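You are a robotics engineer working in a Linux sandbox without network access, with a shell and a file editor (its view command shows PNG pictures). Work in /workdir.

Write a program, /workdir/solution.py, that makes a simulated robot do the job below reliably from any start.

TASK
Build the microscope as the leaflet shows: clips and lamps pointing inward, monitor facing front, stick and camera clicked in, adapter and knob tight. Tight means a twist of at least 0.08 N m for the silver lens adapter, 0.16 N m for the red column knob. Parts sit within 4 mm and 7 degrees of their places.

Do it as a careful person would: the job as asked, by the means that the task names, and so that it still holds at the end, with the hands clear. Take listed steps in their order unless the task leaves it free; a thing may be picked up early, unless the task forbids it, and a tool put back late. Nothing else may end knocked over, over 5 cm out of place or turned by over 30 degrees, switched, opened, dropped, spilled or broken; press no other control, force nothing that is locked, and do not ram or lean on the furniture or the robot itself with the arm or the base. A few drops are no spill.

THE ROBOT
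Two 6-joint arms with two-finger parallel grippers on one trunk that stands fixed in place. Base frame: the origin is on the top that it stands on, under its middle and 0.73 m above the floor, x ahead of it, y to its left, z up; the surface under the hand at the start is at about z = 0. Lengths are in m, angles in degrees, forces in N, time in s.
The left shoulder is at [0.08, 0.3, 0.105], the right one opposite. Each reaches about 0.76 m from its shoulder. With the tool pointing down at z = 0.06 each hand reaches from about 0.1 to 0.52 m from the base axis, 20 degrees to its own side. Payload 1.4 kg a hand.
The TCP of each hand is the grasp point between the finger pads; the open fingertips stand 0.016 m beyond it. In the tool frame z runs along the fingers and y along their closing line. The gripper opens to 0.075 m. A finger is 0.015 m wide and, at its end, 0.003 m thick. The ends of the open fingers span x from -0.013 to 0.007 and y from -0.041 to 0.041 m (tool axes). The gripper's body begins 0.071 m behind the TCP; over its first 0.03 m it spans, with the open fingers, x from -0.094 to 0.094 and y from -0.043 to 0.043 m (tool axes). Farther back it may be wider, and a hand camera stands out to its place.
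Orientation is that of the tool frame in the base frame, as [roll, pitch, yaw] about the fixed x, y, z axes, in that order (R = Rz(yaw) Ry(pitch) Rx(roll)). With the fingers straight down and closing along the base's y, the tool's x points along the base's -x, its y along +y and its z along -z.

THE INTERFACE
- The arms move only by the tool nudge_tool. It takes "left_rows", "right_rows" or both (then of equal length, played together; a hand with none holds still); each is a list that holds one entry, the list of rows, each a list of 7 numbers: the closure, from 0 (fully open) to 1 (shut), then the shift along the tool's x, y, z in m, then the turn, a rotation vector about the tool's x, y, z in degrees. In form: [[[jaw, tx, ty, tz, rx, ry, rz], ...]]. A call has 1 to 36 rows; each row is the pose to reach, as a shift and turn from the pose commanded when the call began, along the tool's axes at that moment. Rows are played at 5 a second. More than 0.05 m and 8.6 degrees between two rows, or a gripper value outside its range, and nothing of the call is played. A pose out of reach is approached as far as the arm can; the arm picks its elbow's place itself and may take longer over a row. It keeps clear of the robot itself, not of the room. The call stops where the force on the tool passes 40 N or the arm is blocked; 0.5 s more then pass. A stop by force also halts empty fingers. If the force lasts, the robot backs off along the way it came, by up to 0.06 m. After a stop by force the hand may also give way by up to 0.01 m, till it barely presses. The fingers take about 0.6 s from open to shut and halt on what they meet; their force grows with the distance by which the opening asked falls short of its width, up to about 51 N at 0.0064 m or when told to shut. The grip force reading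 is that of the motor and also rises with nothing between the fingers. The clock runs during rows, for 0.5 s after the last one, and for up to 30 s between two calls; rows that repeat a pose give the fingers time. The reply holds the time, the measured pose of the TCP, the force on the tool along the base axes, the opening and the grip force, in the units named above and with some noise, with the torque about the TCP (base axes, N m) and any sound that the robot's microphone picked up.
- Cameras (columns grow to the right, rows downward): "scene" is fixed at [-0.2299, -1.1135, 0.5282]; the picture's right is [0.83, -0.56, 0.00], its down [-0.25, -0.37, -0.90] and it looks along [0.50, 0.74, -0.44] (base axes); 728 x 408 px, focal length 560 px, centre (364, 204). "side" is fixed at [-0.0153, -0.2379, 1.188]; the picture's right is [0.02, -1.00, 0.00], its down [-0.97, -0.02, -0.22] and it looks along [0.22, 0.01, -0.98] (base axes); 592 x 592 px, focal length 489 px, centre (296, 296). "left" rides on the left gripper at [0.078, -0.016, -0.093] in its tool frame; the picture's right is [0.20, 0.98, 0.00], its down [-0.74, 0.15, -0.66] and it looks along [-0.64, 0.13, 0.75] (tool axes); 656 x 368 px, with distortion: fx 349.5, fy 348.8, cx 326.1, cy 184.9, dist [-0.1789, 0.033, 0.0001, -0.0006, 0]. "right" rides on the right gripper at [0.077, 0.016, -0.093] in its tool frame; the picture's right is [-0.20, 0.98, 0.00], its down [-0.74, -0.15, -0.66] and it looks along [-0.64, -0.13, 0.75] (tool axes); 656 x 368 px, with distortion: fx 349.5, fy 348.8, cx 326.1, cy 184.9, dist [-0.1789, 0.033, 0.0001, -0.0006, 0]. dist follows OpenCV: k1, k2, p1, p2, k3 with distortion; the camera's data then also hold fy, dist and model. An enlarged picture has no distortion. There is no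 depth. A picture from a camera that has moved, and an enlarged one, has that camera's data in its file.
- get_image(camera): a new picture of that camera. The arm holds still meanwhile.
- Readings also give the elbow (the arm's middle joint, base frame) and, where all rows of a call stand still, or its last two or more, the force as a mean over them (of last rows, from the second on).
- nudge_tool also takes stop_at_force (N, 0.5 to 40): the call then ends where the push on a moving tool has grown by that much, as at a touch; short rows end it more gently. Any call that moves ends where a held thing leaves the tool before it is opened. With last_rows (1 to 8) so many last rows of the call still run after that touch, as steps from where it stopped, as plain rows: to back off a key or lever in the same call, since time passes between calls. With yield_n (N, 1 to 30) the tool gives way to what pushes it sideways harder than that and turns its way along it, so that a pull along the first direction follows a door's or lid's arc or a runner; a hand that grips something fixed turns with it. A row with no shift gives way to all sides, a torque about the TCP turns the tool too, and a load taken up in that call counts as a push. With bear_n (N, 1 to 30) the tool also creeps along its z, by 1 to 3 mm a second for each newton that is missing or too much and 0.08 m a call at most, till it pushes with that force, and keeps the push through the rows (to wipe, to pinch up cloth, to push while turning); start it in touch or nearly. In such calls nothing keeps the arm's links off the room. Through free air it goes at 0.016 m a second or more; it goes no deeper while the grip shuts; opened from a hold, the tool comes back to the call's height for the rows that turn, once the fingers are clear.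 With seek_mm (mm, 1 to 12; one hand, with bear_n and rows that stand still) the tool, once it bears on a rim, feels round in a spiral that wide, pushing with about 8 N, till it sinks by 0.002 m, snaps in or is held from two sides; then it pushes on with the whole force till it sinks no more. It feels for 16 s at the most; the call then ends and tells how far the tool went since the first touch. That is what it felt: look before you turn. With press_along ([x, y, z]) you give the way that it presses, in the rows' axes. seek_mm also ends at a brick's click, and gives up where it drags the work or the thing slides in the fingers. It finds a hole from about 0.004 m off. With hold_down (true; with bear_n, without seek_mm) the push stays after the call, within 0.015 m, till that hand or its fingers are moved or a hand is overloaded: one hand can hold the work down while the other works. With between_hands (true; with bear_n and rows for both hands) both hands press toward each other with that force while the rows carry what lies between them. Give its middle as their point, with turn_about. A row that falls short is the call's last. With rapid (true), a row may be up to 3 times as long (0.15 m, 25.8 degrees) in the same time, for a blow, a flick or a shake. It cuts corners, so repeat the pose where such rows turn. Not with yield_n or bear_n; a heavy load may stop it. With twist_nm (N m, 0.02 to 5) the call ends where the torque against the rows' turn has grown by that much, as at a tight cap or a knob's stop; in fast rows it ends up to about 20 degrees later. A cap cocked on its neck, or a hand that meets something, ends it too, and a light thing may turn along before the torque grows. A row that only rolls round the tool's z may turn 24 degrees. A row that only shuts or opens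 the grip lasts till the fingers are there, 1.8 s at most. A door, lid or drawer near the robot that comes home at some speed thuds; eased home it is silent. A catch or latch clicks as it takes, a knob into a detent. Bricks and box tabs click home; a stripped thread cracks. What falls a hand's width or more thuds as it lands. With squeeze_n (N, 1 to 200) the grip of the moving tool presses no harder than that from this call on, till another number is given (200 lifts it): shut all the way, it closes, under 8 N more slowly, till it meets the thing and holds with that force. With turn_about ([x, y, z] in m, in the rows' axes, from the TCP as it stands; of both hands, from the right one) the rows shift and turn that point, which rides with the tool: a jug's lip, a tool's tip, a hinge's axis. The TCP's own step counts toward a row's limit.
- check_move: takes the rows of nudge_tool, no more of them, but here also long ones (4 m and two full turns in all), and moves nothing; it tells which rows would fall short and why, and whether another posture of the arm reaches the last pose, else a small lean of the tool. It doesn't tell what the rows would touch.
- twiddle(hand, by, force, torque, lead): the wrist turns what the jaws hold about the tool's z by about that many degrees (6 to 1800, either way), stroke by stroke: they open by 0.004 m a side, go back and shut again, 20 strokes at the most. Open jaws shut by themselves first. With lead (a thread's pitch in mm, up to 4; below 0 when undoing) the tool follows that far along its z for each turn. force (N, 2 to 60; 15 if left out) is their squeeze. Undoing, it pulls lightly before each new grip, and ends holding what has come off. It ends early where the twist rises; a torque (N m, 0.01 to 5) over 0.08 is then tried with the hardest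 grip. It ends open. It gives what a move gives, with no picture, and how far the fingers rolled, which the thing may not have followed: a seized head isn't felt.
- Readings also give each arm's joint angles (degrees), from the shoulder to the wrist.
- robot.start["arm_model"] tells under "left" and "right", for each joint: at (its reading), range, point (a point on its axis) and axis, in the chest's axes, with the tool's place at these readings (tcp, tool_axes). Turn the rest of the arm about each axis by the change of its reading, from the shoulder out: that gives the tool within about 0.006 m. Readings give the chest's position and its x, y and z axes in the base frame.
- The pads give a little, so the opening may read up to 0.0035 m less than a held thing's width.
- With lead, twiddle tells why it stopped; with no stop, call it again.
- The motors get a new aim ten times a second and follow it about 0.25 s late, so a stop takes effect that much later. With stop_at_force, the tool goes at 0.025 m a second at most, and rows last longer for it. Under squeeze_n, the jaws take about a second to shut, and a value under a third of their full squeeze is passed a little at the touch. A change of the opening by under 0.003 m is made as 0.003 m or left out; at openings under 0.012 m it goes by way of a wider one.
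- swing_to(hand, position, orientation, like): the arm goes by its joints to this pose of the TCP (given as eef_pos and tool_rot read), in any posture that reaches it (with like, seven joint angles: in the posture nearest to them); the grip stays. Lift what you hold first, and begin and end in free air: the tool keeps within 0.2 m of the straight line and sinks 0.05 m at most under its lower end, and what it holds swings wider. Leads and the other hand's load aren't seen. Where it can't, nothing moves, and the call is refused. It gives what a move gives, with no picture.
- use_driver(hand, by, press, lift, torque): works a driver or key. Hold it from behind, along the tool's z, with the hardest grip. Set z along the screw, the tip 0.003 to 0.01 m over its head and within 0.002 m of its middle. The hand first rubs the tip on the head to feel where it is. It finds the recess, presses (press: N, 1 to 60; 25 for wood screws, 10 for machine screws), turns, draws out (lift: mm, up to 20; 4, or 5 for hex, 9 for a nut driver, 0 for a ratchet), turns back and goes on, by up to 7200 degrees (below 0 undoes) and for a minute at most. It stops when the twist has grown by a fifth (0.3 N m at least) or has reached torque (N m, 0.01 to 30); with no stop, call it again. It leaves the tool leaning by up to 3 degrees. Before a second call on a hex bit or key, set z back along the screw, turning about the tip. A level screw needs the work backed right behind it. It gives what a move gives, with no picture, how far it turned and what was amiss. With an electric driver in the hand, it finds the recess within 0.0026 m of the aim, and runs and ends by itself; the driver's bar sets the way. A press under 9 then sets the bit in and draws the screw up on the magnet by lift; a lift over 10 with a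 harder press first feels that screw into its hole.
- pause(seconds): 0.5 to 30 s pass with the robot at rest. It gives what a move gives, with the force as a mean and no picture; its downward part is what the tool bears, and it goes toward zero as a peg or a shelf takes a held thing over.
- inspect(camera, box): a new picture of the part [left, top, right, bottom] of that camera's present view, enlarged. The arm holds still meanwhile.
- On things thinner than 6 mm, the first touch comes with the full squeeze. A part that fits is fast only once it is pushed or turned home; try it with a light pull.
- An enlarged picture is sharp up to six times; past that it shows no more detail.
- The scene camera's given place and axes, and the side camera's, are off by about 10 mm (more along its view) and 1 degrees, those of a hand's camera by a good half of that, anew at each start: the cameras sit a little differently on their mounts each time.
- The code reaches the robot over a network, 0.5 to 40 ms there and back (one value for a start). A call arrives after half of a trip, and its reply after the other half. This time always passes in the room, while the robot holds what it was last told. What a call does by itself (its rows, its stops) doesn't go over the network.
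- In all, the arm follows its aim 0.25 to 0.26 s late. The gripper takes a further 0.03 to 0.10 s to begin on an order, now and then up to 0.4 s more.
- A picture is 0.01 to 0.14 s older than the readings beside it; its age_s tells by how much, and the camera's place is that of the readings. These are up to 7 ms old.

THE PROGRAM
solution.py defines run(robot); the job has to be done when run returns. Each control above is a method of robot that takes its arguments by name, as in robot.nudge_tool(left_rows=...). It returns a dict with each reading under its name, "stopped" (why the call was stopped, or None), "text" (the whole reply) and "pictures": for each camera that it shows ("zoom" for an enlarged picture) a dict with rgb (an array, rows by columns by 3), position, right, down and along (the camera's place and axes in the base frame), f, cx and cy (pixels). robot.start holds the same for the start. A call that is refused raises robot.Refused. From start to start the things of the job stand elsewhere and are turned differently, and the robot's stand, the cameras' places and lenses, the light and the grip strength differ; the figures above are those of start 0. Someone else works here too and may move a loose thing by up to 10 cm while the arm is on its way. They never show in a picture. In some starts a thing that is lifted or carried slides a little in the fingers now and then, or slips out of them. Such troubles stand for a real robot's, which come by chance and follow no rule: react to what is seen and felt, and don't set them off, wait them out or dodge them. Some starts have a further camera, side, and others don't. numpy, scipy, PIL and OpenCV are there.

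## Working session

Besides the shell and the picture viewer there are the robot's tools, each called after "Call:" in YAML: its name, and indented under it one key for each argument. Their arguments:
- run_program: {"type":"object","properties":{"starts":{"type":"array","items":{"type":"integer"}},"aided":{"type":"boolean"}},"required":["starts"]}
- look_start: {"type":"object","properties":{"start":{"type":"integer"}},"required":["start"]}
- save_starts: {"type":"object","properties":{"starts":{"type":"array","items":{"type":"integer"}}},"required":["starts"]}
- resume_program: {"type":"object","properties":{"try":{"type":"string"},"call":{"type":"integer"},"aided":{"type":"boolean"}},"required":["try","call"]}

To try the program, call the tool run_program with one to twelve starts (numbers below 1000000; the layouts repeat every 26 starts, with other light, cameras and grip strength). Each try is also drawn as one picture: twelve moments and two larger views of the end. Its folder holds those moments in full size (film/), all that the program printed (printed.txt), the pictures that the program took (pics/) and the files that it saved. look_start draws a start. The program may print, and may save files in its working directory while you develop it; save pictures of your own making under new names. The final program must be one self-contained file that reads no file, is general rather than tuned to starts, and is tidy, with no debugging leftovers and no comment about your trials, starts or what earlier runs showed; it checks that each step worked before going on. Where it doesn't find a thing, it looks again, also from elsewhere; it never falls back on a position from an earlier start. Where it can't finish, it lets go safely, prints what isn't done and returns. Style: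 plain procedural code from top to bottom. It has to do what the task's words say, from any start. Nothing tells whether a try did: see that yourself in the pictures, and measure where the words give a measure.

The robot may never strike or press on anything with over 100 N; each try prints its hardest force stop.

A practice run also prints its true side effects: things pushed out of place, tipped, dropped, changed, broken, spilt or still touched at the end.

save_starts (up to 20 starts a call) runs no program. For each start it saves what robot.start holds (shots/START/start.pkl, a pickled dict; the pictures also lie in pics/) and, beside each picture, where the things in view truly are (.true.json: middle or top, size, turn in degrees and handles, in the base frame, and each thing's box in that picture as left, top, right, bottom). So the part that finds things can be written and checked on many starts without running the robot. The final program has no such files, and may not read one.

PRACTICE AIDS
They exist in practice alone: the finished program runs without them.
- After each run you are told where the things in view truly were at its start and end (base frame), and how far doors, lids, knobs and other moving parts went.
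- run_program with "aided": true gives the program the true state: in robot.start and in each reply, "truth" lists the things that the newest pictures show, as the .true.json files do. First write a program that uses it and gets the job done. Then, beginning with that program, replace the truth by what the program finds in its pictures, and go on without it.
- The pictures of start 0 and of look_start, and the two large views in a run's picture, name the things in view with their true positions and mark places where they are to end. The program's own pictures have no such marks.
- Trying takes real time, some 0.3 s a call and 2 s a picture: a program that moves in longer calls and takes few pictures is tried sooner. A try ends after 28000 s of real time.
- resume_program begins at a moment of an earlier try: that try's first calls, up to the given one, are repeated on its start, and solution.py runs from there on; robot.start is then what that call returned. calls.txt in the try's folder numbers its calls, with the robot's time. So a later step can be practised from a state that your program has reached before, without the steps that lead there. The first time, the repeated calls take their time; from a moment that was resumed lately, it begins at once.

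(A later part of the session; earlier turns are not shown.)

View /workdir/runs/040_start104/film.png

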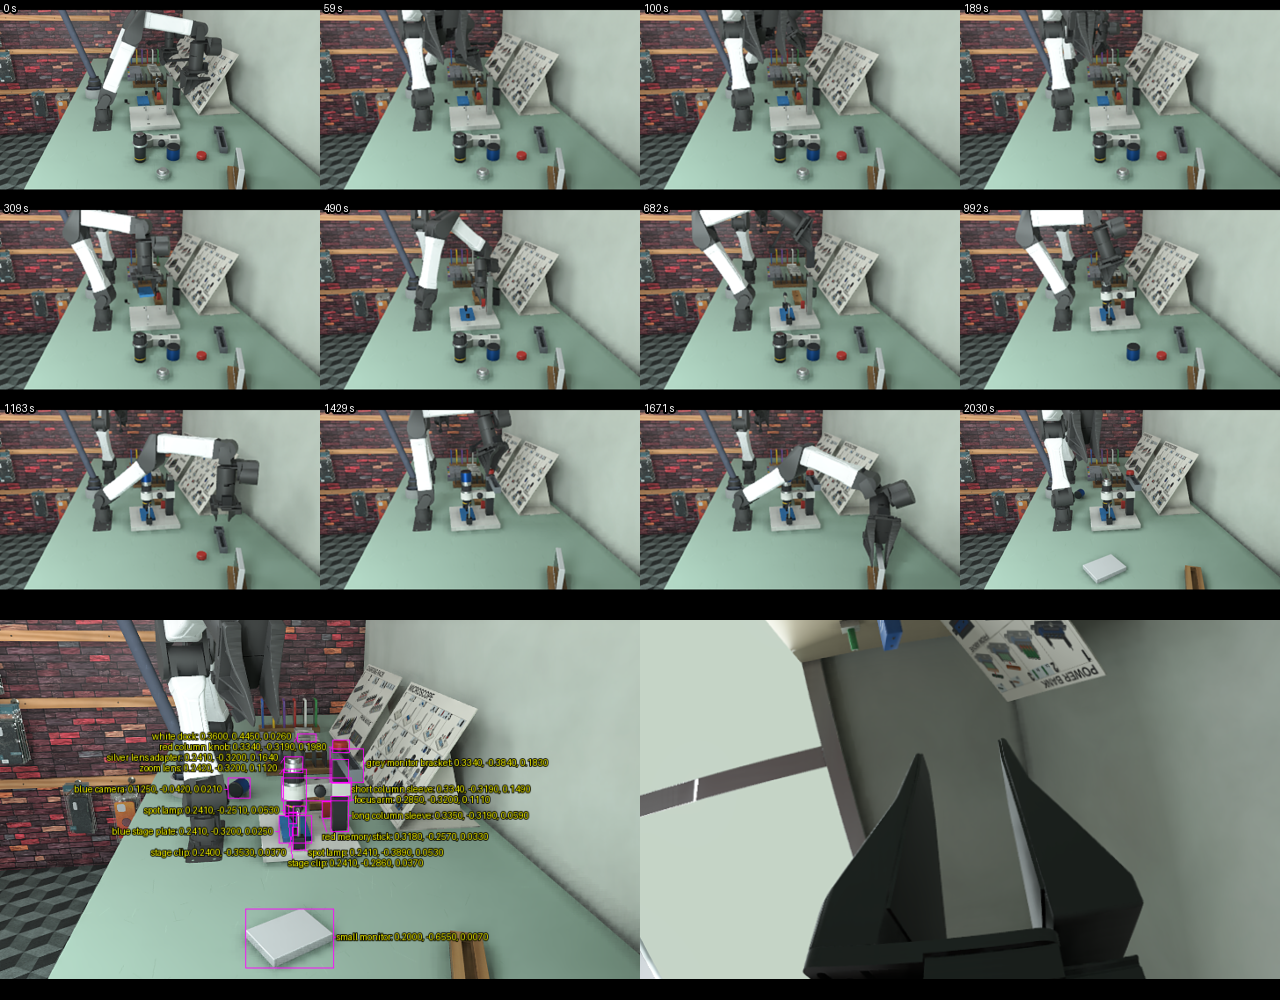

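```bash
cd /workdir; ls runs/040_start104 runs/040_start104/film | head -30; ls runs/040_start104/pics | wc -l; tail -n +880 runs/040_start104/calls.txt | head -5 | cut -c1-200; cat src/90_hands.py | cut -c1-140
```

```text
runs/040_start104:
calls.txt
film
film.png
pics
printed.txt
solution.py

runs/040_start104/film:
00_0s.png
01_59s.png
02_100s.png
03_189s.png
04_309s.png
05_490s.png
06_682s.png
07_992s.png
08_1163s.png
09_1429s.png
10_1671s.png
11_2030s.png
546
880 1479.0 s nudge_tool
881 1481.4 s nudge_tool
882 1482.9 s nudge_tool
883 1484.2 s nudge_tool
884 1485.5 s nudge_tool
# ---------------------------------------------------------------------------------------------------
# Taking parts, passing them on and letting them go
# ---------------------------------------------------------------------------------------------------

SEEN = 0.27                                                       # share of its edges by which a thing counts as seen


def doubt(arm, guess, shift, turn):
    """Covariance of a pose from its own deviations along the base's axes and from those of the camera."""
    return spread(shift, turn, level_frame(guess)) + spread(1.5, 0.35, inv(guess) @ camera_pose(arm, arm.joints))


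def sight(arm, name, guesses, *covers):
    """The pose of a thing in a new picture, or None.

    Further guesses and wider covariances have to fit its edges clearly better, and its colours about as well."""
    guesses, colours = np.reshape(guesses, (-1, 4, 4)), []
    corners = apply(guesses, shape_of(name).corners).reshape(-1, 3)
    pic, best, best_score = photograph(arm, np.vstack([corners + 8 * MM, corners - 8 * MM])), None, SEEN / 1.2
    for cover in covers:
        poses, scores, _ = map(np.array, zip(*[measure(pic, name, guess, cover) for guess in guesses]))
        colours.append(colour_match(pic, shape_of(name), inv(pic.pose) @ poses))
        scores[colours[-1] < colours[0][0] - 0.1] = 0
        i = np.argmax(scores - 0.06 * np.sign(np.arange(len(scores))))
        guesses = guesses[i:i + 1]
        if scores[i] > 1.2 * best_score:
            best, best_score = poses[i], scores[i]
        if best_score > 0.75:
            break
    return best


def tongue_turn(arm, name, guess):
    """By how many degrees a clip is turned from a pose, going by a new picture; None if that does not tell."""
    pic = photograph(arm, apply(guess @ YAWS, [(0.032, 0, 0), (0.01, 0, 0.016)]).reshape(-1, 3))
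    seen = find_tongue(pic, name, measure(pic, name, guess, doubt(arm, guess, 0.7, 0.3))[0])
    return None if seen is None else yaw_of(inv(guess) @ seen)


def held_pose(arm):
    return tool(arm) @ arm.load.pose


def holds(arm, width):
    """Whether the shut fingers are as far apart as a part of this width would keep them."""
    return width - 4.5 < arm.opening < width + 2


def lookout(arm, name, place, near):
    """Joints behind or over these, from which a part is seen and they are reached straight, with the most room round them."""
    best, most, shares = near, -np.inf, np.linspace(MM, 0, 6)
    for back, up in ((65, 0), (35, 0), (35, 30), (0, 0), (15, 45), (0, 30), (0, 60)):
        way = joints_for(arm, raised(backed(tool_pose(arm, near), shares * back), shares * up))
        if joint_room(arm, way).min() > 0 and share_seen(arm, way[0], name, place) >= 0.6 * share_seen(arm, near, name, place):
            room = np.minimum(room_at(arm, way), 0.015)
            if room.min() > min(4 * MM, room[-1] - MM) and room[0] > most + 2 * MM:
                best, most = way[0], room[0]
    return best


def come_in(arm, name, place, grip, opening, skew=(0, 0)):
    """Brings the open hand round a part, looking at it on the way."""
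    in_air, standing = arm_holding(arm.job, name), holder_round(arm.job, name)
    shift, turn = (3, 3, 1), (0.3, 0.3, 0.7 if standing else 3)
    if has_fallen(arm.job, name) and name not in arm.job.done.values():
        shift, turn = (3, 3, 2.5), 1 if in_air else 2.5

    def aim(back):
        return backed(above_floor(skewed(place @ grip, *skew), 0 if in_air else floor_under(name, place), opening), back)

    set_jaw(arm, opening)
    travel(arm, lookout(arm, name, place, nearest_joints(arm, aim(0.035), joints_for(arm, aim(0)))))
    for back in (0.035, 0):
        place = sight(arm, name, place, doubt(arm, place, shift, turn))
        if place is None:
            raise Trouble(f"the {name} is not where it was")
        glide(arm, aim(back), within=5 if back else 1.2)


def close_on(arm, name, grip, width):
    set_jaw(arm, 0)
    if not holds(arm, width):
        raise Trouble(f"the {name} is not between the fingers")
    spin = tongue_turn(arm, name, tool(arm) @ inv(grip)) if kind_of(name) == "clip" else None
    grip = at(yaw=-spin) @ grip if spin else grip
    arm.load = Record(name=name, grip=grip, first_grip=grip, width=width, pose=inv(grip))
    see_load(arm, carried=False)


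def along_fingers(load):
    """A held part's pose, keeping only the change that sliding along the fingers' faces explains."""
    return from_vector(to_vector(load.pose @ load.first_grip) * (1, 0, 1, 0, 1, 0)) @ inv(load.first_grip)


def see_load(arm, carried=True):
    """Finds how the part sits in the fingers. One that has been carried may have slid or turned there."""
    load = arm.load
    if not holds(arm, load.width):
        raise Trouble(f"the {load.name} slipped out")
    guess, down = along_fingers(load), tool(arm)[2, :3] * (-1, 0, -1)
    covers = [spread((slide, 0.4, slide), (0.4, turn, 0.4), inv(guess) @ pose(PAD)) for slide, turn in ((2.5, 3), (5, 12))]
    guesses = [guess, inv(load.first_grip), pose(9 * MM * down) @ guess, pose(18 * MM * down) @ guess]
    seen = sight(arm, load.name, tool(arm) @ guesses[:4 if carried else 1], *covers[:1 + carried])
    if seen is not None:
        load.pose = inv(tool(arm)) @ seen
    slid = to_vector(pose(-PAD) @ load.pose @ load.first_grip @ pose(PAD))
    has_slid = np.linalg.norm(slid[:3]) > 4 * MM or np.linalg.norm(slid[3:]) > 6 * DEG
    load.grip = inv(along_fingers(load)) if has_slid else load.first_grip
    arm.job.places[load.name] = held_pose(arm)


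def let_go(arm):
    """Opens the fingers as wide as there is room for, and draws them back."""
    width, start, arm.load = arm.load.width, tool(arm), None
    way = joints_for(arm, start @ BACK)
    room = [clearance(arm, way, width + extra, obstacles(arm), enough=3.5 * MM).min() for extra in OPENINGS]
    set_jaw(arm, width + OPENINGS[np.argmax(np.array(room) > max(room) - 0.5 * MM)])
    glide(arm, backed(start, 0.035))


def turned_about(T, point, yaws):
    """A pose turned about the vertical through a point, by each of some angles in degrees."""
    return pose(point, np.multiply.outer(yaws, DEG * UP)) @ pose(-point) @ T


def draw_out(arm, holder):
    """Works the held part out of a holder. If the holder comes along, both are put back."""
    job, name, start, count = arm.job, arm.load.name, tool(arm), np.arange(1, 13)
    seat, rest = job.contents[holder].pop(name), job.places[holder]
    way = raised(turned_about(start, held_pose(arm)[:3, 3], 3 * np.sin(count * np.pi / 2)), 1.5 * MM * count)
    play_freely(arm, [joints for joints in joints_for(arm, way) if joint_room(arm, joints) > 0] or [arm.joints])
    glide(arm, raised(start, 0.03), step=0.005)
    pic = photograph(arm, apply(rest, 1.1 * SHAPES[holder].corners))
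    _, resting, _ = measure(pic, holder, rest, doubt(arm, rest, (3, 3, 0.5), (0.3, 0.3, 3)))
    _, hanging, _ = measure(pic, holder, held_pose(arm) @ inv(seat), spread(2.5, (7, 3, 3), seat))
    if hanging < 1.5 * max(resting, SEEN):
        return
    glide(arm, start, step=0.005)
    if (tool(arm) - start)[2, 3] > 4 * MM:
        return glide(arm, raised(start, 0.03), step=0.005)
    press(arm, 0)
    let_go(arm)
    job.contents[holder][name] = seat
    job.missing.append(name)
    raise Trouble(f"the {holder} comes along with the {name}")


def height_over(arm, goal):
    return (inv(goal) @ held_pose(arm))[2, 3]


def move_to_height(arm, goal, height):
    """Moves the part straight up or down to a height over its seat, unless it meets something."""
    play(arm, straight_line(arm, raised(tool(arm), height - height_over(arm, goal)), 0.004), stop_at_force=12)


def lift_clear(arm):
    """Raises the held part off the next step's seat, if it is there."""
    for step in steps_left(arm.job)[:1]:
        seat = arm.job.places[step.parent] @ step.seat
        if np.linalg.norm((held_pose(arm) - seat)[:2, 3]) < 0.02 and height_over(arm, seat) < step.depth + 0.015:
            move_to_height(arm, seat, step.depth + 0.02)


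def take(plan):
    """Picks a part up. Until it is in the hand it counts as missing."""
    arm, name, job = plan.arm, plan.name, plan.arm.job
    make_room(arm)
    job.missing.append(name)
    come_in(arm, name, plan.place, plan.grip, plan.width + WIDER + abs(plan.skew[0]), plan.skew)
    close_on(arm, name, plan.grip, plan.width)
    job.missing.remove(name)
    if holder_round(job, name):
        draw_out(arm, holder_round(job, name))
    else:
        glide(arm, raised(tool(arm), 0.03), step=0.005)
        lift_clear(arm)
    see_load(arm)


def hovering(arm, place):
    """The joints that hold the part as high over a place as there is room for, up to 3 cm."""
    joints = joints_for(arm, raised(place, MM * np.arange(0, 31, 5)) @ inv(arm.load.pose))
    good = joint_room(arm, joints) > 0
    good[good] = room_at(arm, joints[good]) > 0
    return joints[np.flatnonzero(good).max(initial=0)]


def hand_over(giver, move):
    name = giver.load.name
    make_room(giver)
    travel(giver, joints_for(giver, move.place @ inv(giver.load.pose)))
    see_load(giver)
    come_in(move.taker, name, held_pose(giver), move.grip, move.width + WIDER)
    close_on(move.taker, name, move.grip, move.width)
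    let_go(giver)
    see_load(move.taker)
    park(giver)


def press(arm, force):
    """Pushes the held part straight down with a force; with none, the arm relaxes where it is."""
    lean = lean_for(arm, arm.joints, held_pose(arm)[:3, 3], -force * UP)
    play(arm, [arm.joints] * 4, np.linspace(arm.aim - arm.read, lean, 5)[1:])


def put_down(arm, rest):
    """Stands the held part on the table."""
    travel(arm, hovering(arm, raised(rest, 5 * MM)))
    see_load(arm)
    glide(arm, raised(rest, 4 * MM) @ inv(arm.load.pose), within=4)
    for force in (3, 3, 0):
        press(arm, force)
    arm.job.places[arm.load.name] = upright(held_pose(arm))
    let_go(arm)


# ---------------------------------------------------------------------------------------------------
# Putting parts in
# ---------------------------------------------------------------------------------------------------

def see_parent(arm, parent):
    guess = arm.job.places[parent]
    shift, turn = {"base": (0.5, 0.1), "holder": ((3, 3, 0.5), (0.3, 0.3, 2))}.get(parent, (0.5, (0.7, 0.7, 1.3)))
    return sight(arm, parent, guess, doubt(arm, guess, shift, turn))


def see_on_parent(arm, name, parent, *deviations):
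    """The pose of a part in the frame of the thing that takes it, as seen from where the arm is, or None."""
    under, places = see_parent(arm, parent), arm.job.places
    if under is None:
        return None
    guess = under @ inv(places[parent]) @ places[name]
    seen = sight(arm, name, guess, *[spread(shift, turn, level_frame(guess)) for shift, turn in deviations])
    return None if seen is None else inv(under) @ seen


def goal_seen_by_other(arm, parent, seat):
    """The seat's pose as the other hand's camera finds it beside the held part, or None."""
    helper, name = other_arm(arm), arm.load.name
    arm.job.places[name] = held_pose(arm)
    joints, share = clear_view(helper, (name, parent))
    if share < 0.1:
        return None
    travel(helper, joints)
    seen = see_on_parent(helper, name, parent, (2, 1), (4, 5))
    park(helper)
    return None if seen is None else held_pose(arm) @ inv(seen) @ seat


def line_up(arm, step, seat, helped):
    """Holds the part just over its seat, correcting by sight. Gives the seat's pose."""
    for _ in range(4):
        see_load(arm)
        parent = see_parent(arm, step.parent)
        goal = (arm.job.places[step.parent] if parent is None else parent) @ seat
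        over = raised(goal, step.depth + 3 * MM)
        if np.linalg.norm(to_vector(inv(over) @ held_pose(arm)) * [1, 1, 0.5, 0.06, 0.06, 0.06]) < 2.5 * MM:
            break
        glide(arm, over @ inv(arm.load.pose), within=1.2)
    better = goal_seen_by_other(arm, step.parent, seat) if helped or (parent is None and step.parent != "base") else None
    if better is None:
        return goal
    glide(arm, raised(better, step.depth + 3 * MM) @ inv(arm.load.pose), within=1.2)
    return better


def wipe(arm, goal, reach, push):
    """Wipes the part to and fro over its seat under a light push, each time in another direction, so that it drops in."""
    count = np.arange(1, 19)
    angles = arm.job.rng.uniform(0, np.pi) + count * np.pi / len(count)
    ways = np.sin(count * np.pi / 3)[:, None] * np.c_[np.cos(angles), np.sin(angles), 0 * angles]
    places = raised(goal, height_over(arm, goal)) @ pose(reach * ways, np.outer(np.sin(1.3 * count), DEG * UP))
    path = joints_for(arm, places @ inv(arm.load.pose))
    if np.isfinite(path).all():
        play(arm, path, lean_for(arm, path, places[0, :3, 3], 1.2 * ways - push * UP))


def engage(arm, step, goal, leeway):
    """Feels for the seat with the part's end. Tells whether it has dropped in."""
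    play(arm, straight_line(arm, raised(goal, step.depth - 2 * MM) @ inv(arm.load.pose), 0.002))
    middle = goal
    for reach in (2, 2.7, 3.4):
        wipe(arm, middle, reach * MM, 2.5)
        middle = pose((goal - held_pose(arm))[:3, 3] * (0.5, 0.5, 0)) @ middle
        press(arm, 6)
        if height_over(arm, goal) < step.depth - step.free + leeway:
            return True
        press(arm, 1)
    return False


def slide_home(arm, step, goal):
    """Lowers the part until it rests on its seat, working it free where it sticks. Tells whether it got there."""
    for attempt in range(4):
        move_to_height(arm, goal, -1.5 * MM)
        press(arm, 4)
        if height_over(arm, goal) < min(0.3 * step.depth, (2 + attempt) * MM):
            return True
        wipe(arm, goal, 1.5 * MM, 4)
    return False


def click_in(arm, snaps):
    """Pushes harder and harder until one more snap is heard, unless the part skids away. Tells whether it snapped in."""
    start = tool(arm)
    for force in range(10, 35, 4):
        if arm.job.snaps > snaps or np.linalg.norm((tool(arm) - start)[:2, 3]) > (2 + 0.3 * force) * MM:
            break
        press(arm, force)
    return arm.job.snaps > snaps


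def stroke_range(arm, joints_at):
    """The widest stretch of turns, round the present one, that the arm has room for."""
    yaws = np.arange(-75, 76, 5)
    joints = joints_at(yaws)
    good = joint_room(arm, joints) > 3 * DEG
    good[good] = clearance(arm, joints[good], arm.load.width + LOOSER, obstacles(arm)) > 3 * MM
    blocked = np.r_[-80, yaws[~good], 80]
    return blocked[blocked > 0].min() - 5, blocked[blocked < 0].max() + 5


def twist_of(reply, arm, axis):
    """The clockwise twist that the hand puts on a part."""
    lever = (tool(arm) - axis)[:3, 3]
    return (reply[arm.hand + "_wrist_torque"] + np.cross(lever, reply[arm.hand + "_contact_force"])) @ axis[:3, 2]


def screw(arm, step, goal):
    """Runs a part down its thread stroke by stroke. Tells whether the twist has grown by as much as is wanted."""
    (whole, wanted), load = step.thread, arm.load
    start, yaw, turned, running, ending = (inv(goal) @ held_pose(arm))[:3, 3], 0, 0, [], []

    def joints_at(yaws):
        place = start * (1, 1, max(0, 1 - turned / whole))
        return joints_for(arm, goal @ pose(place, np.outer(yaws, DEG * UP)) @ inv(load.pose))

    def grip_anew():
        """Takes the part at the start of a stroke, high enough for the fingers to stay off what is under it."""
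        for higher in (2, 4, 6):
            press(arm, 0)
            set_jaw(arm, load.width + LOOSER)
            load.pose = inv(raised(load.grip, higher * MM))
            play(arm, joints_at(np.linspace(yaw if higher == 2 else first, first, 15)))
            set_jaw(arm, 0)
            if holds(arm, load.width - 1):
                return
        raise Trouble(f"the {load.name} is not between the fingers")

    first, last = stroke_range(arm, joints_at)
    while turned < whole + 900 and first - last >= 15:
        if yaw <= last:
            grip_anew()
            yaw = first
        late = turned > whole - 300 or (turned > whole / 2 and running[-1] > np.median(running) + wanted)
        by = min(yaw - last, 8 if late else 40)
        path = joints_at(np.linspace(yaw, yaw - by, 2 + by // 5)[1:])
        reply = play(arm, path, lean_for(arm, path, goal[:3, 3], -UP * (step.push if late else 3)))
        yaw, turned = yaw - by, turned + by
        if turned < 200 and np.linalg.norm((goal - held_pose(arm))[:2, 3]) > 7.5 * MM:
            break
        (ending if late else running).append(twist_of(reply, arm, goal))
        if len(ending) >= 3 and np.mean(ending[-3:]) > np.median(running) + wanted:
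            return True
    return False


def go_to_view(arm, names, least=0.1):
    """Takes the camera to where it sees at least a share of these things' edges. Tells whether it could."""
    try:
        make_room(arm)
        joints, share = clear_view(arm, names)
        if share > least:
            travel(arm, joints)
        return share > least
    except Trouble as trouble:
        print(f"Looking at the {names[0]}: {trouble}.")
        return False


def gap_to_seat(arm, name, step, seat):
    """How far a part is from its seat (1 at 3 mm or 5 degrees), seen from here or from a clearer view; None if not seen."""
    job, gaps = arm.job, []
    for looker in (None, arm, other_arm(arm), arm):
        if looker and not go_to_view(looker, (name, step.parent)):
            continue
        seen = see_on_parent(looker or arm, name, step.parent, (1, 1), ((2, 2, 6), (2, 2, 6)))
        if seen is not None:
            off = to_vector(inv(seat) @ seen) * [1, 1, 1, 1, 1, PARTS[step.kind].turn and step.kind != "clip"]
            gaps.append(max(np.linalg.norm(off[:3]) / (3 * MM), np.linalg.norm(off[3:]) / (5 * DEG)))
            if gaps[-1] < 1 or len(gaps) == 2:
                break
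    return min(gaps, default=None)


def insert(arm, step, seat):
    """Puts the held part into a seat, lets go of it and checks that it sits well."""
    job, load = arm.job, arm.load
    make_room(arm)
    travel(arm, hovering(arm, raised(job.places[step.parent] @ seat, step.depth + 5 * MM)))
    snaps, rest = sum(done.clicks for done in job.done), pose(seat[:3, 3], yaw_of(seat) * DEG * UP) @ step.sag
    for attempt in range(6):
        goal = line_up(arm, step, seat, attempt > 1)
        home = engage(arm, step, goal, 0.3 * MM * attempt) and (
            screw(arm, step, goal) if step.thread else click_in(arm, snaps) if step.clicks else slide_home(arm, step, goal))
        press(arm, 0)
        if home:
            job.places[load.name] = job.places[step.parent] @ rest
            let_go(arm)
            gap = gap_to_seat(arm, load.name, step, rest)
            if gap is None:
                job.missing.append(load.name)
                raise Trouble(f"the {load.name} is not seen in its seat")
            if gap < 1 and (job.snaps > snaps or not step.clicks):
                return
            make_room(arm)
            come_in(arm, load.name, job.places[load.name], load.grip, load.width + LOOSER)
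            close_on(arm, load.name, load.grip, load.width)
        move_to_height(arm, goal, step.depth + 5 * MM)
    raise Trouble(f"the {load.name} does not go in")


def clip_turn(job, name, goal):
    """How far a clip is turned on its pin, in degrees."""
    for arm in sorted(job.arms.values(), key=lambda arm: np.linalg.norm((tool(arm) - goal)[:3, 3])) * 2:
        turn = tongue_turn(arm, name, goal) if go_to_view(arm, (name,), 0.3) else None
        if turn is not None:
            return turn
    raise Trouble("its tongue is not seen")


def turn_clip(job, name, goal):
    """Takes a clip by the top of its hub, in the grip that has the most room, and turns it to a goal."""
    place, width = job.places[name], PARTS["clip"].pinches[0][1]
    around, tilt, lean = DEG * job.rng.uniform((0, -100, -12), (360, 100, 12), (16000, 3)).T
    grips = (pose(12 * MM * UP, np.outer(around, UP)) @ pose(turn=np.outer(lean, (1, 0, 0)))
             @ pose(turn=np.outer(tilt, (0, 1, 0))) @ FINGERS_DOWN @ pose(-PAD))
    opening, others = width + OPENINGS[-1], {other: T for other, T in job.places.items() if other != name}
    grips = above_floor(grips, 0, opening)
    costs = {arm: strain(arm, np.array([place, goal])[:, None] @ grips, opening, others, 0).max(0) + np.abs(lean)
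             for arm in job.arms.values()}
    arm = min(costs, key=lambda arm: costs[arm].min())
    if np.isinf(costs[arm].min()):
        raise Trouble("there is no room to take it")
    make_room(arm)
    grip = grips[costs[arm].argmin()]
    come_in(arm, name, place, grip, opening)
    close_on(arm, name, grip, width)
    try:
        turn = yaw_of(inv(place) @ goal) + np.clip(yaw_of(inv(held_pose(arm)) @ place), -10, 10)
        glide(arm, turned_about(tool(arm), held_pose(arm)[:3, 3], turn), step=0.004)
        press(arm, 0)
    finally:
        job.places[name] = goal
        let_go(arm)
```

```bash
cd /workdir; awk '$2>1640 && $2<1800 {printf "%s:%s:%s ",$1,$2,substr($4,1,3)}' runs/040_start104/calls.txt | fold -w 200; echo; ls runs/040_start104/pics | tail -150 | grep png | tr '\n' ' ' | fold -w 200; echo; cat runs/040_start104/pics/$(ls runs/040_start104/pics | grep json | tail -1) | cut -c1-400
```

```text
992:1653.1:nud 993:1661.0:nud 994:1662.7:nud 995:1662.7:ins 996:1664.5:nud 997:1665.4:nud 998:1666.2:nud 999:1666.2:ins 1000:1667.7:nud 1001:1668.4:nud 1002:1669.1:nud 1003:1669.8:nud 1004:1670.6:nud 
1005:1671.3:nud 1006:1672.0:nud 1007:1672.7:nud 1008:1673.4:nud 1009:1674.7:nud 1010:1676.2:nud 1011:1677.6:nud 1012:1682.9:nud 1013:1682.9:ins 1014:1687.5:nud 1015:1687.5:ins 1016:1694.2:nud 1017:169
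5.7:nud 1018:1697.3:nud 1019:1699.7:nud 1020:1699.7:ins 1021:1703.8:nud 1022:1703.8:ins 1023:1710.0:nud 1024:1710.1:ins 1025:1714.4:nud 1026:1714.4:ins 1027:1716.9:nud 1028:1716.9:ins 1029:1719.5:nud 
1030:1719.5:ins 1031:1737.9:nud 1032:1742.7:nud 1033:1742.7:ins 1034:1744.1:nud 1035:1748.7:nud 1036:1748.7:ins 1037:1753.5:nud 1038:1753.5:ins 1039:1760.1:nud 1040:1760.2:ins 1041:1764.6:nud 1042:176
4.6:ins 1043:1767.2:nud 1044:1767.2:ins 1045:1769.7:nud 1046:1769.7:ins 1047:1787.3:nud 1048:1794.1:nud 1049:1794.1:ins 1050:1795.6:nud 
453_zoom.png 454_zoom.png 457_zoom.png 458_zoom.png 470_zoom.png 471_zoom.png 475_zoom.png 477_zoom.png 481_zoom.png 483_zoom.png 485_zoom.png 486_zoom.png 490_zoom.png 491_zoom.png 500_zoom.png 501_z
oom.png 504_zoom.png 506_zoom.png 518_zoom.png 520_zoom.png 522_zoom.png 523_zoom.png 526_zoom.png 527_zoom.png 675_zoom.png 676_zoom.png 679_zoom.png 681_zoom.png 684_zoom.png 686_zoom.png 688_zoom.p
ng 689_zoom.png 692_zoom.png 693_zoom.png 704_zoom.png 705_zoom.png 708_zoom.png 710_zoom.png 714_zoom.png 716_zoom.png 718_zoom.png 719_zoom.png 721_zoom.png 722_zoom.png 731_zoom.png 732_zoom.png 73
7_zoom.png 739_zoom.png 742_zoom.png 744_zoom.png 746_zoom.png 750_zoom.png 752_zoom.png 756_zoom.png 759_zoom.png 762_zoom.png 763_zoom.png 773_zoom.png 774_zoom.png 784_zoom.png 785_zoom.png 796_zoo
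m.png 797_zoom.png 815_zoom.png 816_zoom.png 818_zoom.png 819_zoom.png 825_zoom.png 827_zoom.png 838_zoom.png 840_zoom.png 842_zoom.png 843_zoom.png 846_zoom.png 847_zoom.png 
{"position": [0.2247, -0.3314, 0.2768], "right": [-0.0927, 0.9949, 0.0411], "down": [0.4476, 0.0048, 0.8942], "along": [0.8894, 0.1013, -0.4458], "f": 272.9, "cx": 325.4, "cy": 190.8, "age_s": 0.101}
```

```bash
cd /workdir; cat src/95_build.py | cut -c1-140
```

```text
# ---------------------------------------------------------------------------------------------------
# The build
# ---------------------------------------------------------------------------------------------------

def stand_at(arm, rest):
    """Puts the held part down on the table or, if it has a peg, back into its holder."""
    job, name = arm.job, arm.load.name
    make_room(arm)
    if kind_of(name) not in PEGS:
        return put_down(arm, rest)
    seat = inv(job.places["holder"]) @ rest
    insert(arm, step(kind_of(name), "holder", seat, -shape_of(name).corners[:, 2].min() / MM), seat)
    job.contents["holder"][name] = seat


def lay_down(arm):
    """Puts the held part down at the spot that the arm reaches best."""
    places, load = obstacles(arm), arm.load
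    rests = np.array([rest for rests, free in resting_places(arm.job, load.name, places) for rest in rests[free]])
    costs = strain_on_table(arm, rests, Record(poses=load.grip[None], widths=np.array([load.width])), places)[:, 0]
    if np.isinf(costs.min()):
        raise Trouble(f"there is no place to put the {load.name} down")
    stand_at(arm, rests[costs.argmin()])


def carry_out(plan):
    if np.isinf(plan.cost):
        raise Trouble(f"no grasp leads the {plan.name} to its seat")
    if not plan.arm.load:
        take(plan)
    if plan.move and plan.move.taker:
        hand_over(plan.arm, plan.move)
    elif plan.move:
        stand_at(plan.arm, plan.move.place)


def loads(job):
    return [arm.load.name for arm in job.arms.values() if arm.load]


def fetch(job, step):
    """Gets a part for a step into a hand that can put it in. Gives that arm."""
    for _ in range(5):
        plan = min((plan_moves(job, name, step) for name in loads(job) or waiting(job, step)), key=lambda plan: plan.cost)
        grip = plan.grip
        carry_out(plan)
        if not plan.move and np.array_equal(plan.arm.load.grip, grip):
            return plan.arm
    raise Trouble(f"no grasp leads the {step.kind} to its seat")


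def install(job, step):
    """Does one step of the leaflet, after moving aside the parts that it would shut in."""
    for name, steps in [] if loads(job) else list(shut_in(job)):
        plan = plan_moves(job, name, steps[-1], places_after(job, steps[:-1]))
        if np.isfinite(plan.cost):
            carry_out(plan)
    arm = fetch(job, step)
    load, goals = arm.load, job.places[step.parent] @ step.seats
    costs = strain_at_goal(arm, goals, load.grip[None], np.array([load.width]), step, obstacles(arm))
    insert(arm, step, step.seats[costs[:, 0].argmin()])
    job.done[step] = load.name


def free_hands(job):
    """After a trouble, notes what the hands have lost and takes them clear of the work."""
    for arm in job.arms.values():
        if arm.load and not holds(arm, arm.load.width):
            job.places[arm.load.name] = held_pose(arm)
            job.missing.append(arm.load.name)
            arm.load, width = None, arm.load.width
            set_jaw(arm, width + LOOSER)
        if arm.load:
            lift_clear(arm)
        elif room_at(arm, arm.joints) < 0.01:
            set_jaw(arm, max(arm.jaw, arm.opening + LOOSER))
            play(arm, straight_line(arm, backed(tool(arm), 0.04)))


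def persist(job, step):
    """Tries a step until it is done, each time finding first whatever has gone missing."""
    for attempt in range(8):
        try:
            job.failures = attempt
            if attempt:
                free_hands(job)
                follow_base(job)
            for arm in job.arms.values():
                if arm.load:
                    park(arm)
                    see_load(arm)
                if arm.load and (kind_of(arm.load.name) != step.kind or attempt % 3 == 2):
                    lay_down(arm)
            while job.missing:
                find_again(job, job.missing[0])
                del job.missing[0]
            return install(job, step)
        except (Trouble, job.robot.Refused) as trouble:
            print(f"Fitting the {step.kind}: {trouble}.")
    raise Trouble(f"the {step.kind} could not be fitted")


def straighten_clips(job, tolerance):
    """Sees to it that the clips, which turn freely on their pins, point inward within some degrees."""
    for step, name in job.done.items():
        for _ in range(8 if step.kind == "clip" else 0):
            try:
                goal = job.places["base"] @ step.seat
                turn = clip_turn(job, name, goal)
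                job.places[name] = goal @ at(yaw=turn)
                if abs(turn) < tolerance:
                    break
                turn_clip(job, name, goal @ at(yaw=turn - np.clip(turn, -60, 60)))
            except (Trouble, job.robot.Refused) as trouble:
                print(f"Straightening the {name}: {trouble}.")
                free_hands(job)


def build(job):
    """Works through the leaflet. A part that was heard to pop out of its catch is fitted again."""
    for _ in range(len(LEAFLET) + 3):
        step = steps_left(job)[0]
        persist(job, step)
        clicked = [done for done in job.done if done.clicks]
        if job.snaps < len(clicked):
            job.missing.append(job.done.pop(clicked[-1]))
        if step in CLIP_CHECKS:
            straighten_clips(job, CLIP_CHECKS[step])
        if not steps_left(job):
            return
    raise Trouble("a part does not stay in its catch")


def withdraw(job):
    """Puts down what the hands hold and takes them out of the way."""
    for arm in job.arms.values():
        try:
            free_hands(job)
            if arm.load:
                lay_down(arm)
            park(arm)
        except (Trouble, job.robot.Refused) as trouble:
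            print(f"The {arm.hand} arm stays where it is: {trouble}.")


def run(robot):
    job = begin(robot)
    try:
        for arm in job.arms.values():
            rise(arm)
        for arm in job.arms.values():
            make_room(arm)
            find_mount(arm)
        find_base(job)
        survey(job)
        build(job)
        print("The microscope is built.")
    except (Trouble, robot.Refused) as trouble:
        print(f"Stopped: {trouble}. Not fitted: {', '.join(step.kind for step in steps_left(job))}.")
    withdraw(job)
```

```bash
cd /workdir/runs/040_start104; ls pics/*.png | sed 's/pics\///' | sort -n | tail -75 | tr '\n' ' ' | sed 's/_zoom.png//g' | fold -w 200; echo; cat ../../dev/mont.py
```

```text
742 744 746 750 752 756 759 762 763 773 774 784 785 796 797 815 816 818 819 825 827 838 840 842 843 846 847 1048 1049 1053 1057 1072 1074 1079 1081 1083 1085 1087 1089 1092 1095 1097 1100 1102 1104 11
06 1109 1112 1114 1116 1118 1120 1122 1125 1128 1130 1133 1135 1137 1139 1142 1145 1147 1149 1151 1153 1155 1159 1166 1169 1171 1173 1175 1177 1180 
import sys, cv2, numpy as np
def mont(files, cols, out, scale=1.0, labels=None):
    ims=[cv2.imread(f) if isinstance(f,str) else f for f in files]
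    ims=[cv2.resize(i,None,fx=scale,fy=scale,interpolation=cv2.INTER_AREA if scale<1 else cv2.INTER_CUBIC) if i is not None else np.zeros((10,10,3),np.uint8) for i in ims]
    h=max(i.shape[0] for i in ims); w=max(i.shape[1] for i in ims)
    rows=(len(ims)+cols-1)//cols
    M=np.zeros((rows*h,cols*w,3),np.uint8)
    for k,i in enumerate(ims):
        r,c=divmod(k,cols); M[r*h:r*h+i.shape[0],c*w:c*w+i.shape[1]]=i
        lab=labels[k] if labels else (files[k].split('/')[-1] if isinstance(files[k],str) else str(k))
        cv2.putText(M,lab,(c*w+4,r*h+16),0,0.5,(0,255,255),1)
    cv2.imwrite(out,M)
if __name__=='__main__':
    mont(sys.argv[4:],int(sys.argv[2]),sys.argv[1],float(sys.argv[3]))
```

```bash
cd /workdir/runs/040_start104; python3 ../../dev/mont.py /tmp/a.jpg 3 0.62 $(for n in 1048 1049 1053 1057 1072 1074 1079 1081 1083; do echo pics/${n}_zoom.png; done); for n in 1053 1057 1072 1074 1079 1081; do cut -c1-200 pics/${n}_zoom.json; echo; done; sed -n '1010,1022p' calls.txt
```

```text
{"position": [0.5082, -0.59, 0.1076], "right": [0.8972, -0.4126, 0.1571], "down": [-0.0043, 0.3476, 0.9376], "along": [-0.4415, -0.842, 0.31], "f": 1516.8, "cx": 506.6, "cy": 864.8, "age_s": 0.084}

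{"position": [0.5055, -0.6038, 0.0516], "right": [0.897, -0.4139, 0.1555], "down": [0.0029, 0.357, 0.934], "along": [-0.4421, -0.8374, 0.3215], "f": 552.5, "cx": 362.1, "cy": 313.3, "age_s": 0.082}

{"position": [0.2525, -0.3445, 0.3032], "right": [0.525, -0.8262, 0.2047], "down": [-0.8454, -0.4785, 0.2373], "along": [-0.098, -0.2976, -0.9496], "f": 324.1, "cx": 398.4, "cy": 219.9, "age_s": 0.07}

{"position": [0.2482, -0.139, 0.2744], "right": [0.8905, -0.1517, 0.4291], "down": [-0.43, -0.5889, 0.6843], "along": [0.1489, -0.7938, -0.5897], "f": 388.7, "cx": 477.9, "cy": 263.7, "age_s": 0.097}

{"position": [0.265, -0.3452, 0.2755], "right": [0.4838, -0.8615, 0.1545], "down": [-0.8439, -0.4123, 0.3434], "along": [-0.2321, -0.2965, -0.9264], "f": 344.2, "cx": 423.2, "cy": 233.6, "age_s": 0.08

{"position": [0.2426, -0.1296, 0.2916], "right": [0.9453, 0.0309, 0.3248], "down": [-0.2099, -0.7043, 0.6782], "along": [0.2496, -0.7093, -0.6592], "f": 384.5, "cx": 472.7, "cy": 260.9, "age_s": 0.086

1010 1676.2 s nudge_tool
1011 1677.6 s nudge_tool
1012 1682.9 s nudge_tool
1013 1682.9 s inspect
1014 1687.5 s nudge_tool
1015 1687.5 s inspect
1016 1694.2 s nudge_tool
1017 1695.7 s nudge_tool
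1018 1697.3 s nudge_tool
1019 1699.7 s nudge_tool
1020 1699.7 s inspect
1021 1703.8 s nudge_tool
1022 1703.8 s inspect
```

View /tmp/a.jpg

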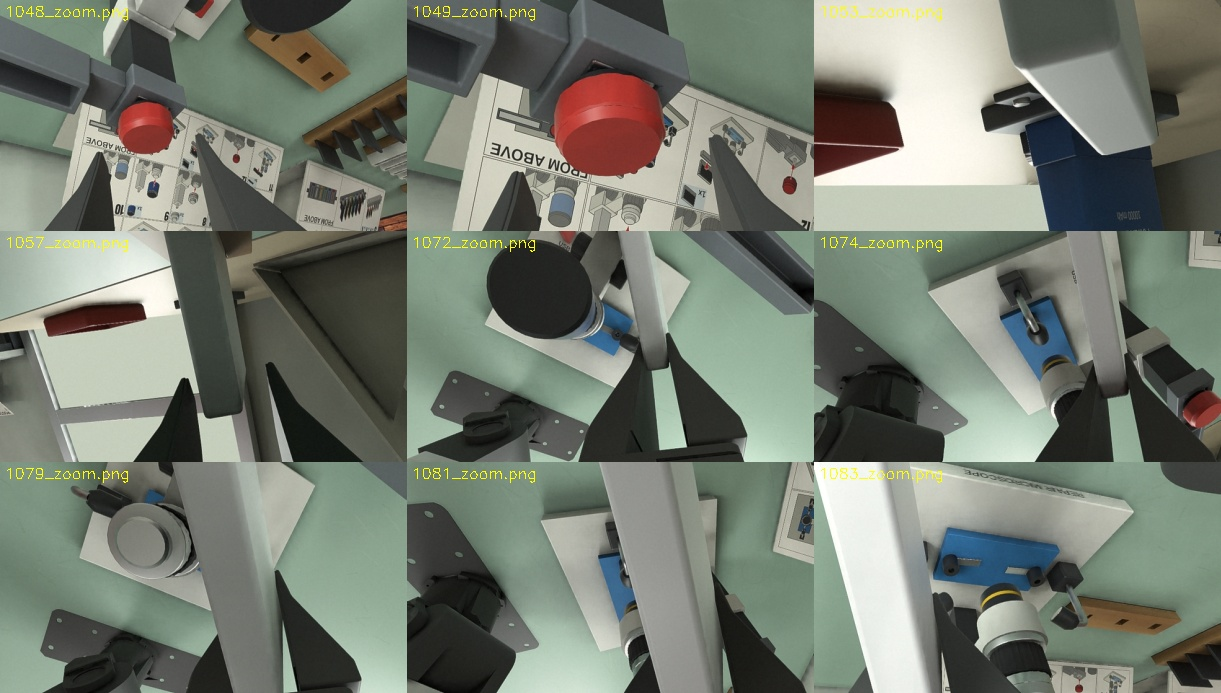

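```bash
cd /workdir; cat src/50_move.py | cut -c1-140
```

```text
# ---------------------------------------------------------------------------------------------------
# Moving
# ---------------------------------------------------------------------------------------------------

CRUISING_HEIGHT = 0.11                                            # over the tallest loose part


def read_pose(reply, hand):
    turn = Rotation.from_euler("xyz", reply[hand + "_tool_rot"], degrees=True)
    return pose(reply[hand + "_eef_pos"], turn.as_rotvec())


def take_readings(job, reply):
    for arm in job.arms.values():
        arm.read = joints_for(arm.stated, read_pose(reply, arm.hand))
        arm.joints = true_joints(arm, arm.read)
        arm.opening = reply[arm.hand + "_opening"] / MM


def tool(arm):
    return tool_pose(arm, arm.joints)


def send(arm, rows, **options):
    reply = arm.job.robot.nudge_tool(**{arm.hand + "_rows": [np.array(rows).tolist()]}, **options)
    take_readings(arm.job, reply)
    heard = str(reply.get("heard"))
    arm.job.snaps += len(re.findall("snap|click", heard)) - heard.count("pop")
    return reply


def dead_band(arm, joints):
    """How far each joint trails its aim. The shoulder sticks more when it bears much."""
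    return DEAD_BAND + 0.1 * DEG * np.maximum(0, np.abs(gravity_torques(arm, joints)) - 8)


def play(arm, path, lean=0, **options):
    """Plays rows of true joints. Each joint's aim is led by its dead band in the way that it moves, and by lean."""
    band = dead_band(arm, path[-1])
    lead, last, aims = np.clip(arm.aim - arm.read, -band, band), arm.read, [arm.aim]
    for joints, extra in zip(read_joints(arm, np.array(path)), np.broadcast_to(lean, np.shape(path))):
        lead, last = np.clip(lead + 4 * (joints - last), -band, band), joints
        aims += list(joint_line(arm, aims[-1], np.clip(joints + lead + extra, LOWEST, HIGHEST), 0.04))
    for first in range(1, len(aims), 36):
        steps = to_vector(inv(tool_pose(arm.stated, arm.aim)) @ tool_pose(arm.stated, np.array(aims[first:first + 36])))
        reply = send(arm, [[1 - arm.jaw / FULL_OPENING, *step[:3], *step[3:] / DEG] for step in steps], **options)
        if reply["stopped"] or "out of reach" in reply["text"]:
            arm.aim = arm.read if reply["stopped"] else arm.read + present_lean(arm, reply)
            break
        arm.aim = aims[first + len(steps) - 1]
    return reply


def play_freely(arm, path):
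    """Plays rows that should touch nothing. There the aim can be no farther off than the joints' friction explains."""
    if play(arm, path)["stopped"]:
        raise Trouble("the arm was stopped on its way")
    band = 1.5 * dead_band(arm, arm.joints)
    arm.aim = arm.read + np.clip(arm.aim - arm.read, -band, band)


def set_jaw(arm, opening, **options):
    """Moves the fingers alone."""
    if opening == arm.jaw and not options:
        return
    arm.jaw = float(np.clip(opening, 0, FULL_OPENING))
    row = [1 - arm.jaw / FULL_OPENING, 0, 0, 0, 0, 0, 0]
    send(arm, [row] * 3, **options)


def joint_line(arm, start, goal, step=0.03):
    """Rows from start to goal, straight in the joints."""
    T = tool_pose(arm, np.linspace(start, goal, 9))
    moves = to_vector(inv(T[:-1]) @ T[1:])
    longest = max(np.linalg.norm(moves[:, :3], axis=1).max() / step, np.linalg.norm(moves[:, 3:], axis=1).max() / (3.5 * step))
    return np.linspace(start, goal, 2 + int(8 * longest))[1:]


def nearest_joints(arm, T, start):
    """The joints within the limits that come nearest to a tool pose; the tool leans sooner than it leaves its place."""
    exact = joints_for(arm, T)
    if joint_room(arm, exact) > 0:
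        return exact
    low, high = LOWEST + arm.offsets + DEG, HIGHEST + arm.offsets - DEG
    return least_squares(lambda joints: to_vector(inv(T) @ tool_pose(arm, joints)) * (1, 1, 1, 0.02, 0.02, 0.02) / MM,
                         np.clip(start, low, high), bounds=(low, high), max_nfev=15).x


def straight_line(arm, goal, step=0.01):
    """Rows that take the tool straight to a pose, or as near as the joints allow."""
    start = tool(arm)
    move = to_vector(inv(start) @ goal)
    count = 1 + int(max(np.linalg.norm(move[:3]) / step, np.linalg.norm(move[3:]) / (5 * step)))
    path = [arm.joints]
    for T in start @ from_vector(np.linspace(0 * move, move, count + 1)[1:]):
        path.append(nearest_joints(arm, T, path[-1]))
    return np.array(path[1:])


def glide(arm, goal, step=0.01, within=None):
    """Goes straight to a near pose and, given a tolerance in mm, corrects until the tool is that near."""
    if np.linalg.norm((goal - tool(arm))[:3, 3]) > 0.15:
        raise Trouble("the hand is far from its place")
    for _ in range(9):
        play_freely(arm, straight_line(arm, goal, step))
        miss = to_vector(inv(tool(arm)) @ goal)
        if not within or np.linalg.norm(miss * [1, 1, 1, 0.06, 0.06, 0.06]) < within * MM:
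            return
    if np.linalg.norm(miss[:3]) > (5 + within) * MM:
        raise Trouble("the hand does not get to its place")


def obstacles(arm):
    return {name: T for name, T in arm.job.places.items() if not (arm.load and name == arm.load.name)}


def room_at(arm, joints):
    return clearance(arm, joints, arm.opening, obstacles(arm), arm.load, beside=other_arm(arm).joints)


def route(arm, goal, widening=0.03):
    """Corners of a free way to the goal's joints, well over the table, found by growing a tree from either end; or None."""
    if not np.isfinite(goal).all():
        raise Trouble("a pose is out of reach")
    rng, ends = arm.job.rng, np.array([arm.joints, goal])
    at_ends = room_at(arm, ends)

    def free(a, b):
        path = joint_line(arm, a, b, 0.012)
        from_ends = np.linalg.norm(path[:, None] - ends, axis=-1)
        wanted = np.minimum(0.015, (at_ends - 1.5 * MM + widening * from_ends).min(1))
        return (room_at(arm, path) > wanted).all()

    def above(end):
        centres, radii = placed_balls(arm, end, arm.opening, arm.load)
        missing = CRUISING_HEIGHT - (centres[:, 2] - radii).min()
        higher = nearest_joints(arm, raised(tool_pose(arm, end), missing), end) if missing > 0.01 else end
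        return [end, higher] if missing > 0.01 and swing_is_safe(higher) and free(end, higher) else [end]

    leaving, arriving = above(ends[0]), above(ends[1])[::-1]
    if free(leaving[-1], arriving[0]):
        return leaving[1:] + arriving
    trees = [[leaving[-1:]], [arriving[:1]]]
    for trial in range(600):
        mine, theirs = trees[trial % 2], trees[1 - trial % 2]
        branch = mine[rng.integers(len(mine))]
        pull = rng.uniform() * (theirs[0][0] - branch[-1]) * rng.integers(2)
        corner = branch[-1] + pull + 0.6 * rng.uniform(0.25, 1) ** 2 * (rng.normal(size=6) * 0.6 - [0, 0.5, 0.5, 0, 0, 0])
        corner = np.clip(corner, LOWEST + arm.offsets + 3 * DEG, HIGHEST + arm.offsets - 3 * DEG)
        if swing_is_safe(corner) and free(branch[-1], corner):
            mine.append(branch + [corner])
            for other in sorted(theirs, key=lambda b: np.linalg.norm(b[-1] - corner))[:2]:
                if free(corner, other[-1]):
                    way = (mine[-1] + other[::-1])[::1 if trial % 2 == 0 else -1]
                    for i in range(len(way) - 2, 0, -1):
                        if free(way[i - 1], way[i + 1]):
                            del way[i]
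                    return leaving[1:] + way[1:-1] + arriving
    return route(arm, goal, widening / 3) if widening > 0.005 else None


def paced_line(arm, start, goal):
    """Rows from start to goal, the shorter the less room there is."""
    path = joint_line(arm, start, goal, 0.006)
    rows = np.ceil(np.cumsum(1 / np.clip(np.round(room_at(arm, path) / (4 * MM)), 1, 5)) - 0.01)
    return path[np.r_[np.diff(rows) > 0, True]]


def back_off(arm):
    """Draws the hand back along its fingers, as far as it has no less room there."""
    path = straight_line(arm, backed(tool(arm), 0.04))
    free = np.minimum.accumulate(room_at(arm, path)) > min(room_at(arm, arm.joints), 5 * MM) - 3 * MM
    if free.any():
        play(arm, path[free])


def travel(arm, goal):
    """Goes to some joints by a free way. Where none leads from here, or the robot holds the arm up, it backs off first."""
    for _ in range(3):
        corners = route(arm, goal)
        if corners:
            play_freely(arm, np.vstack([paced_line(arm, a, b) for a, b in zip([arm.joints] + corners, corners)] + [goal]))
            if np.linalg.norm((tool(arm) - tool_pose(arm, goal))[:3, 3]) < 0.03:
                return
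        back_off(arm)
    if not corners:
        raise Trouble("no free way was found")


def rise(arm, height=0.3):
    play_freely(arm, straight_line(arm, raised(tool(arm), max(0, height - tool(arm)[2, 3])), 0.015))
```

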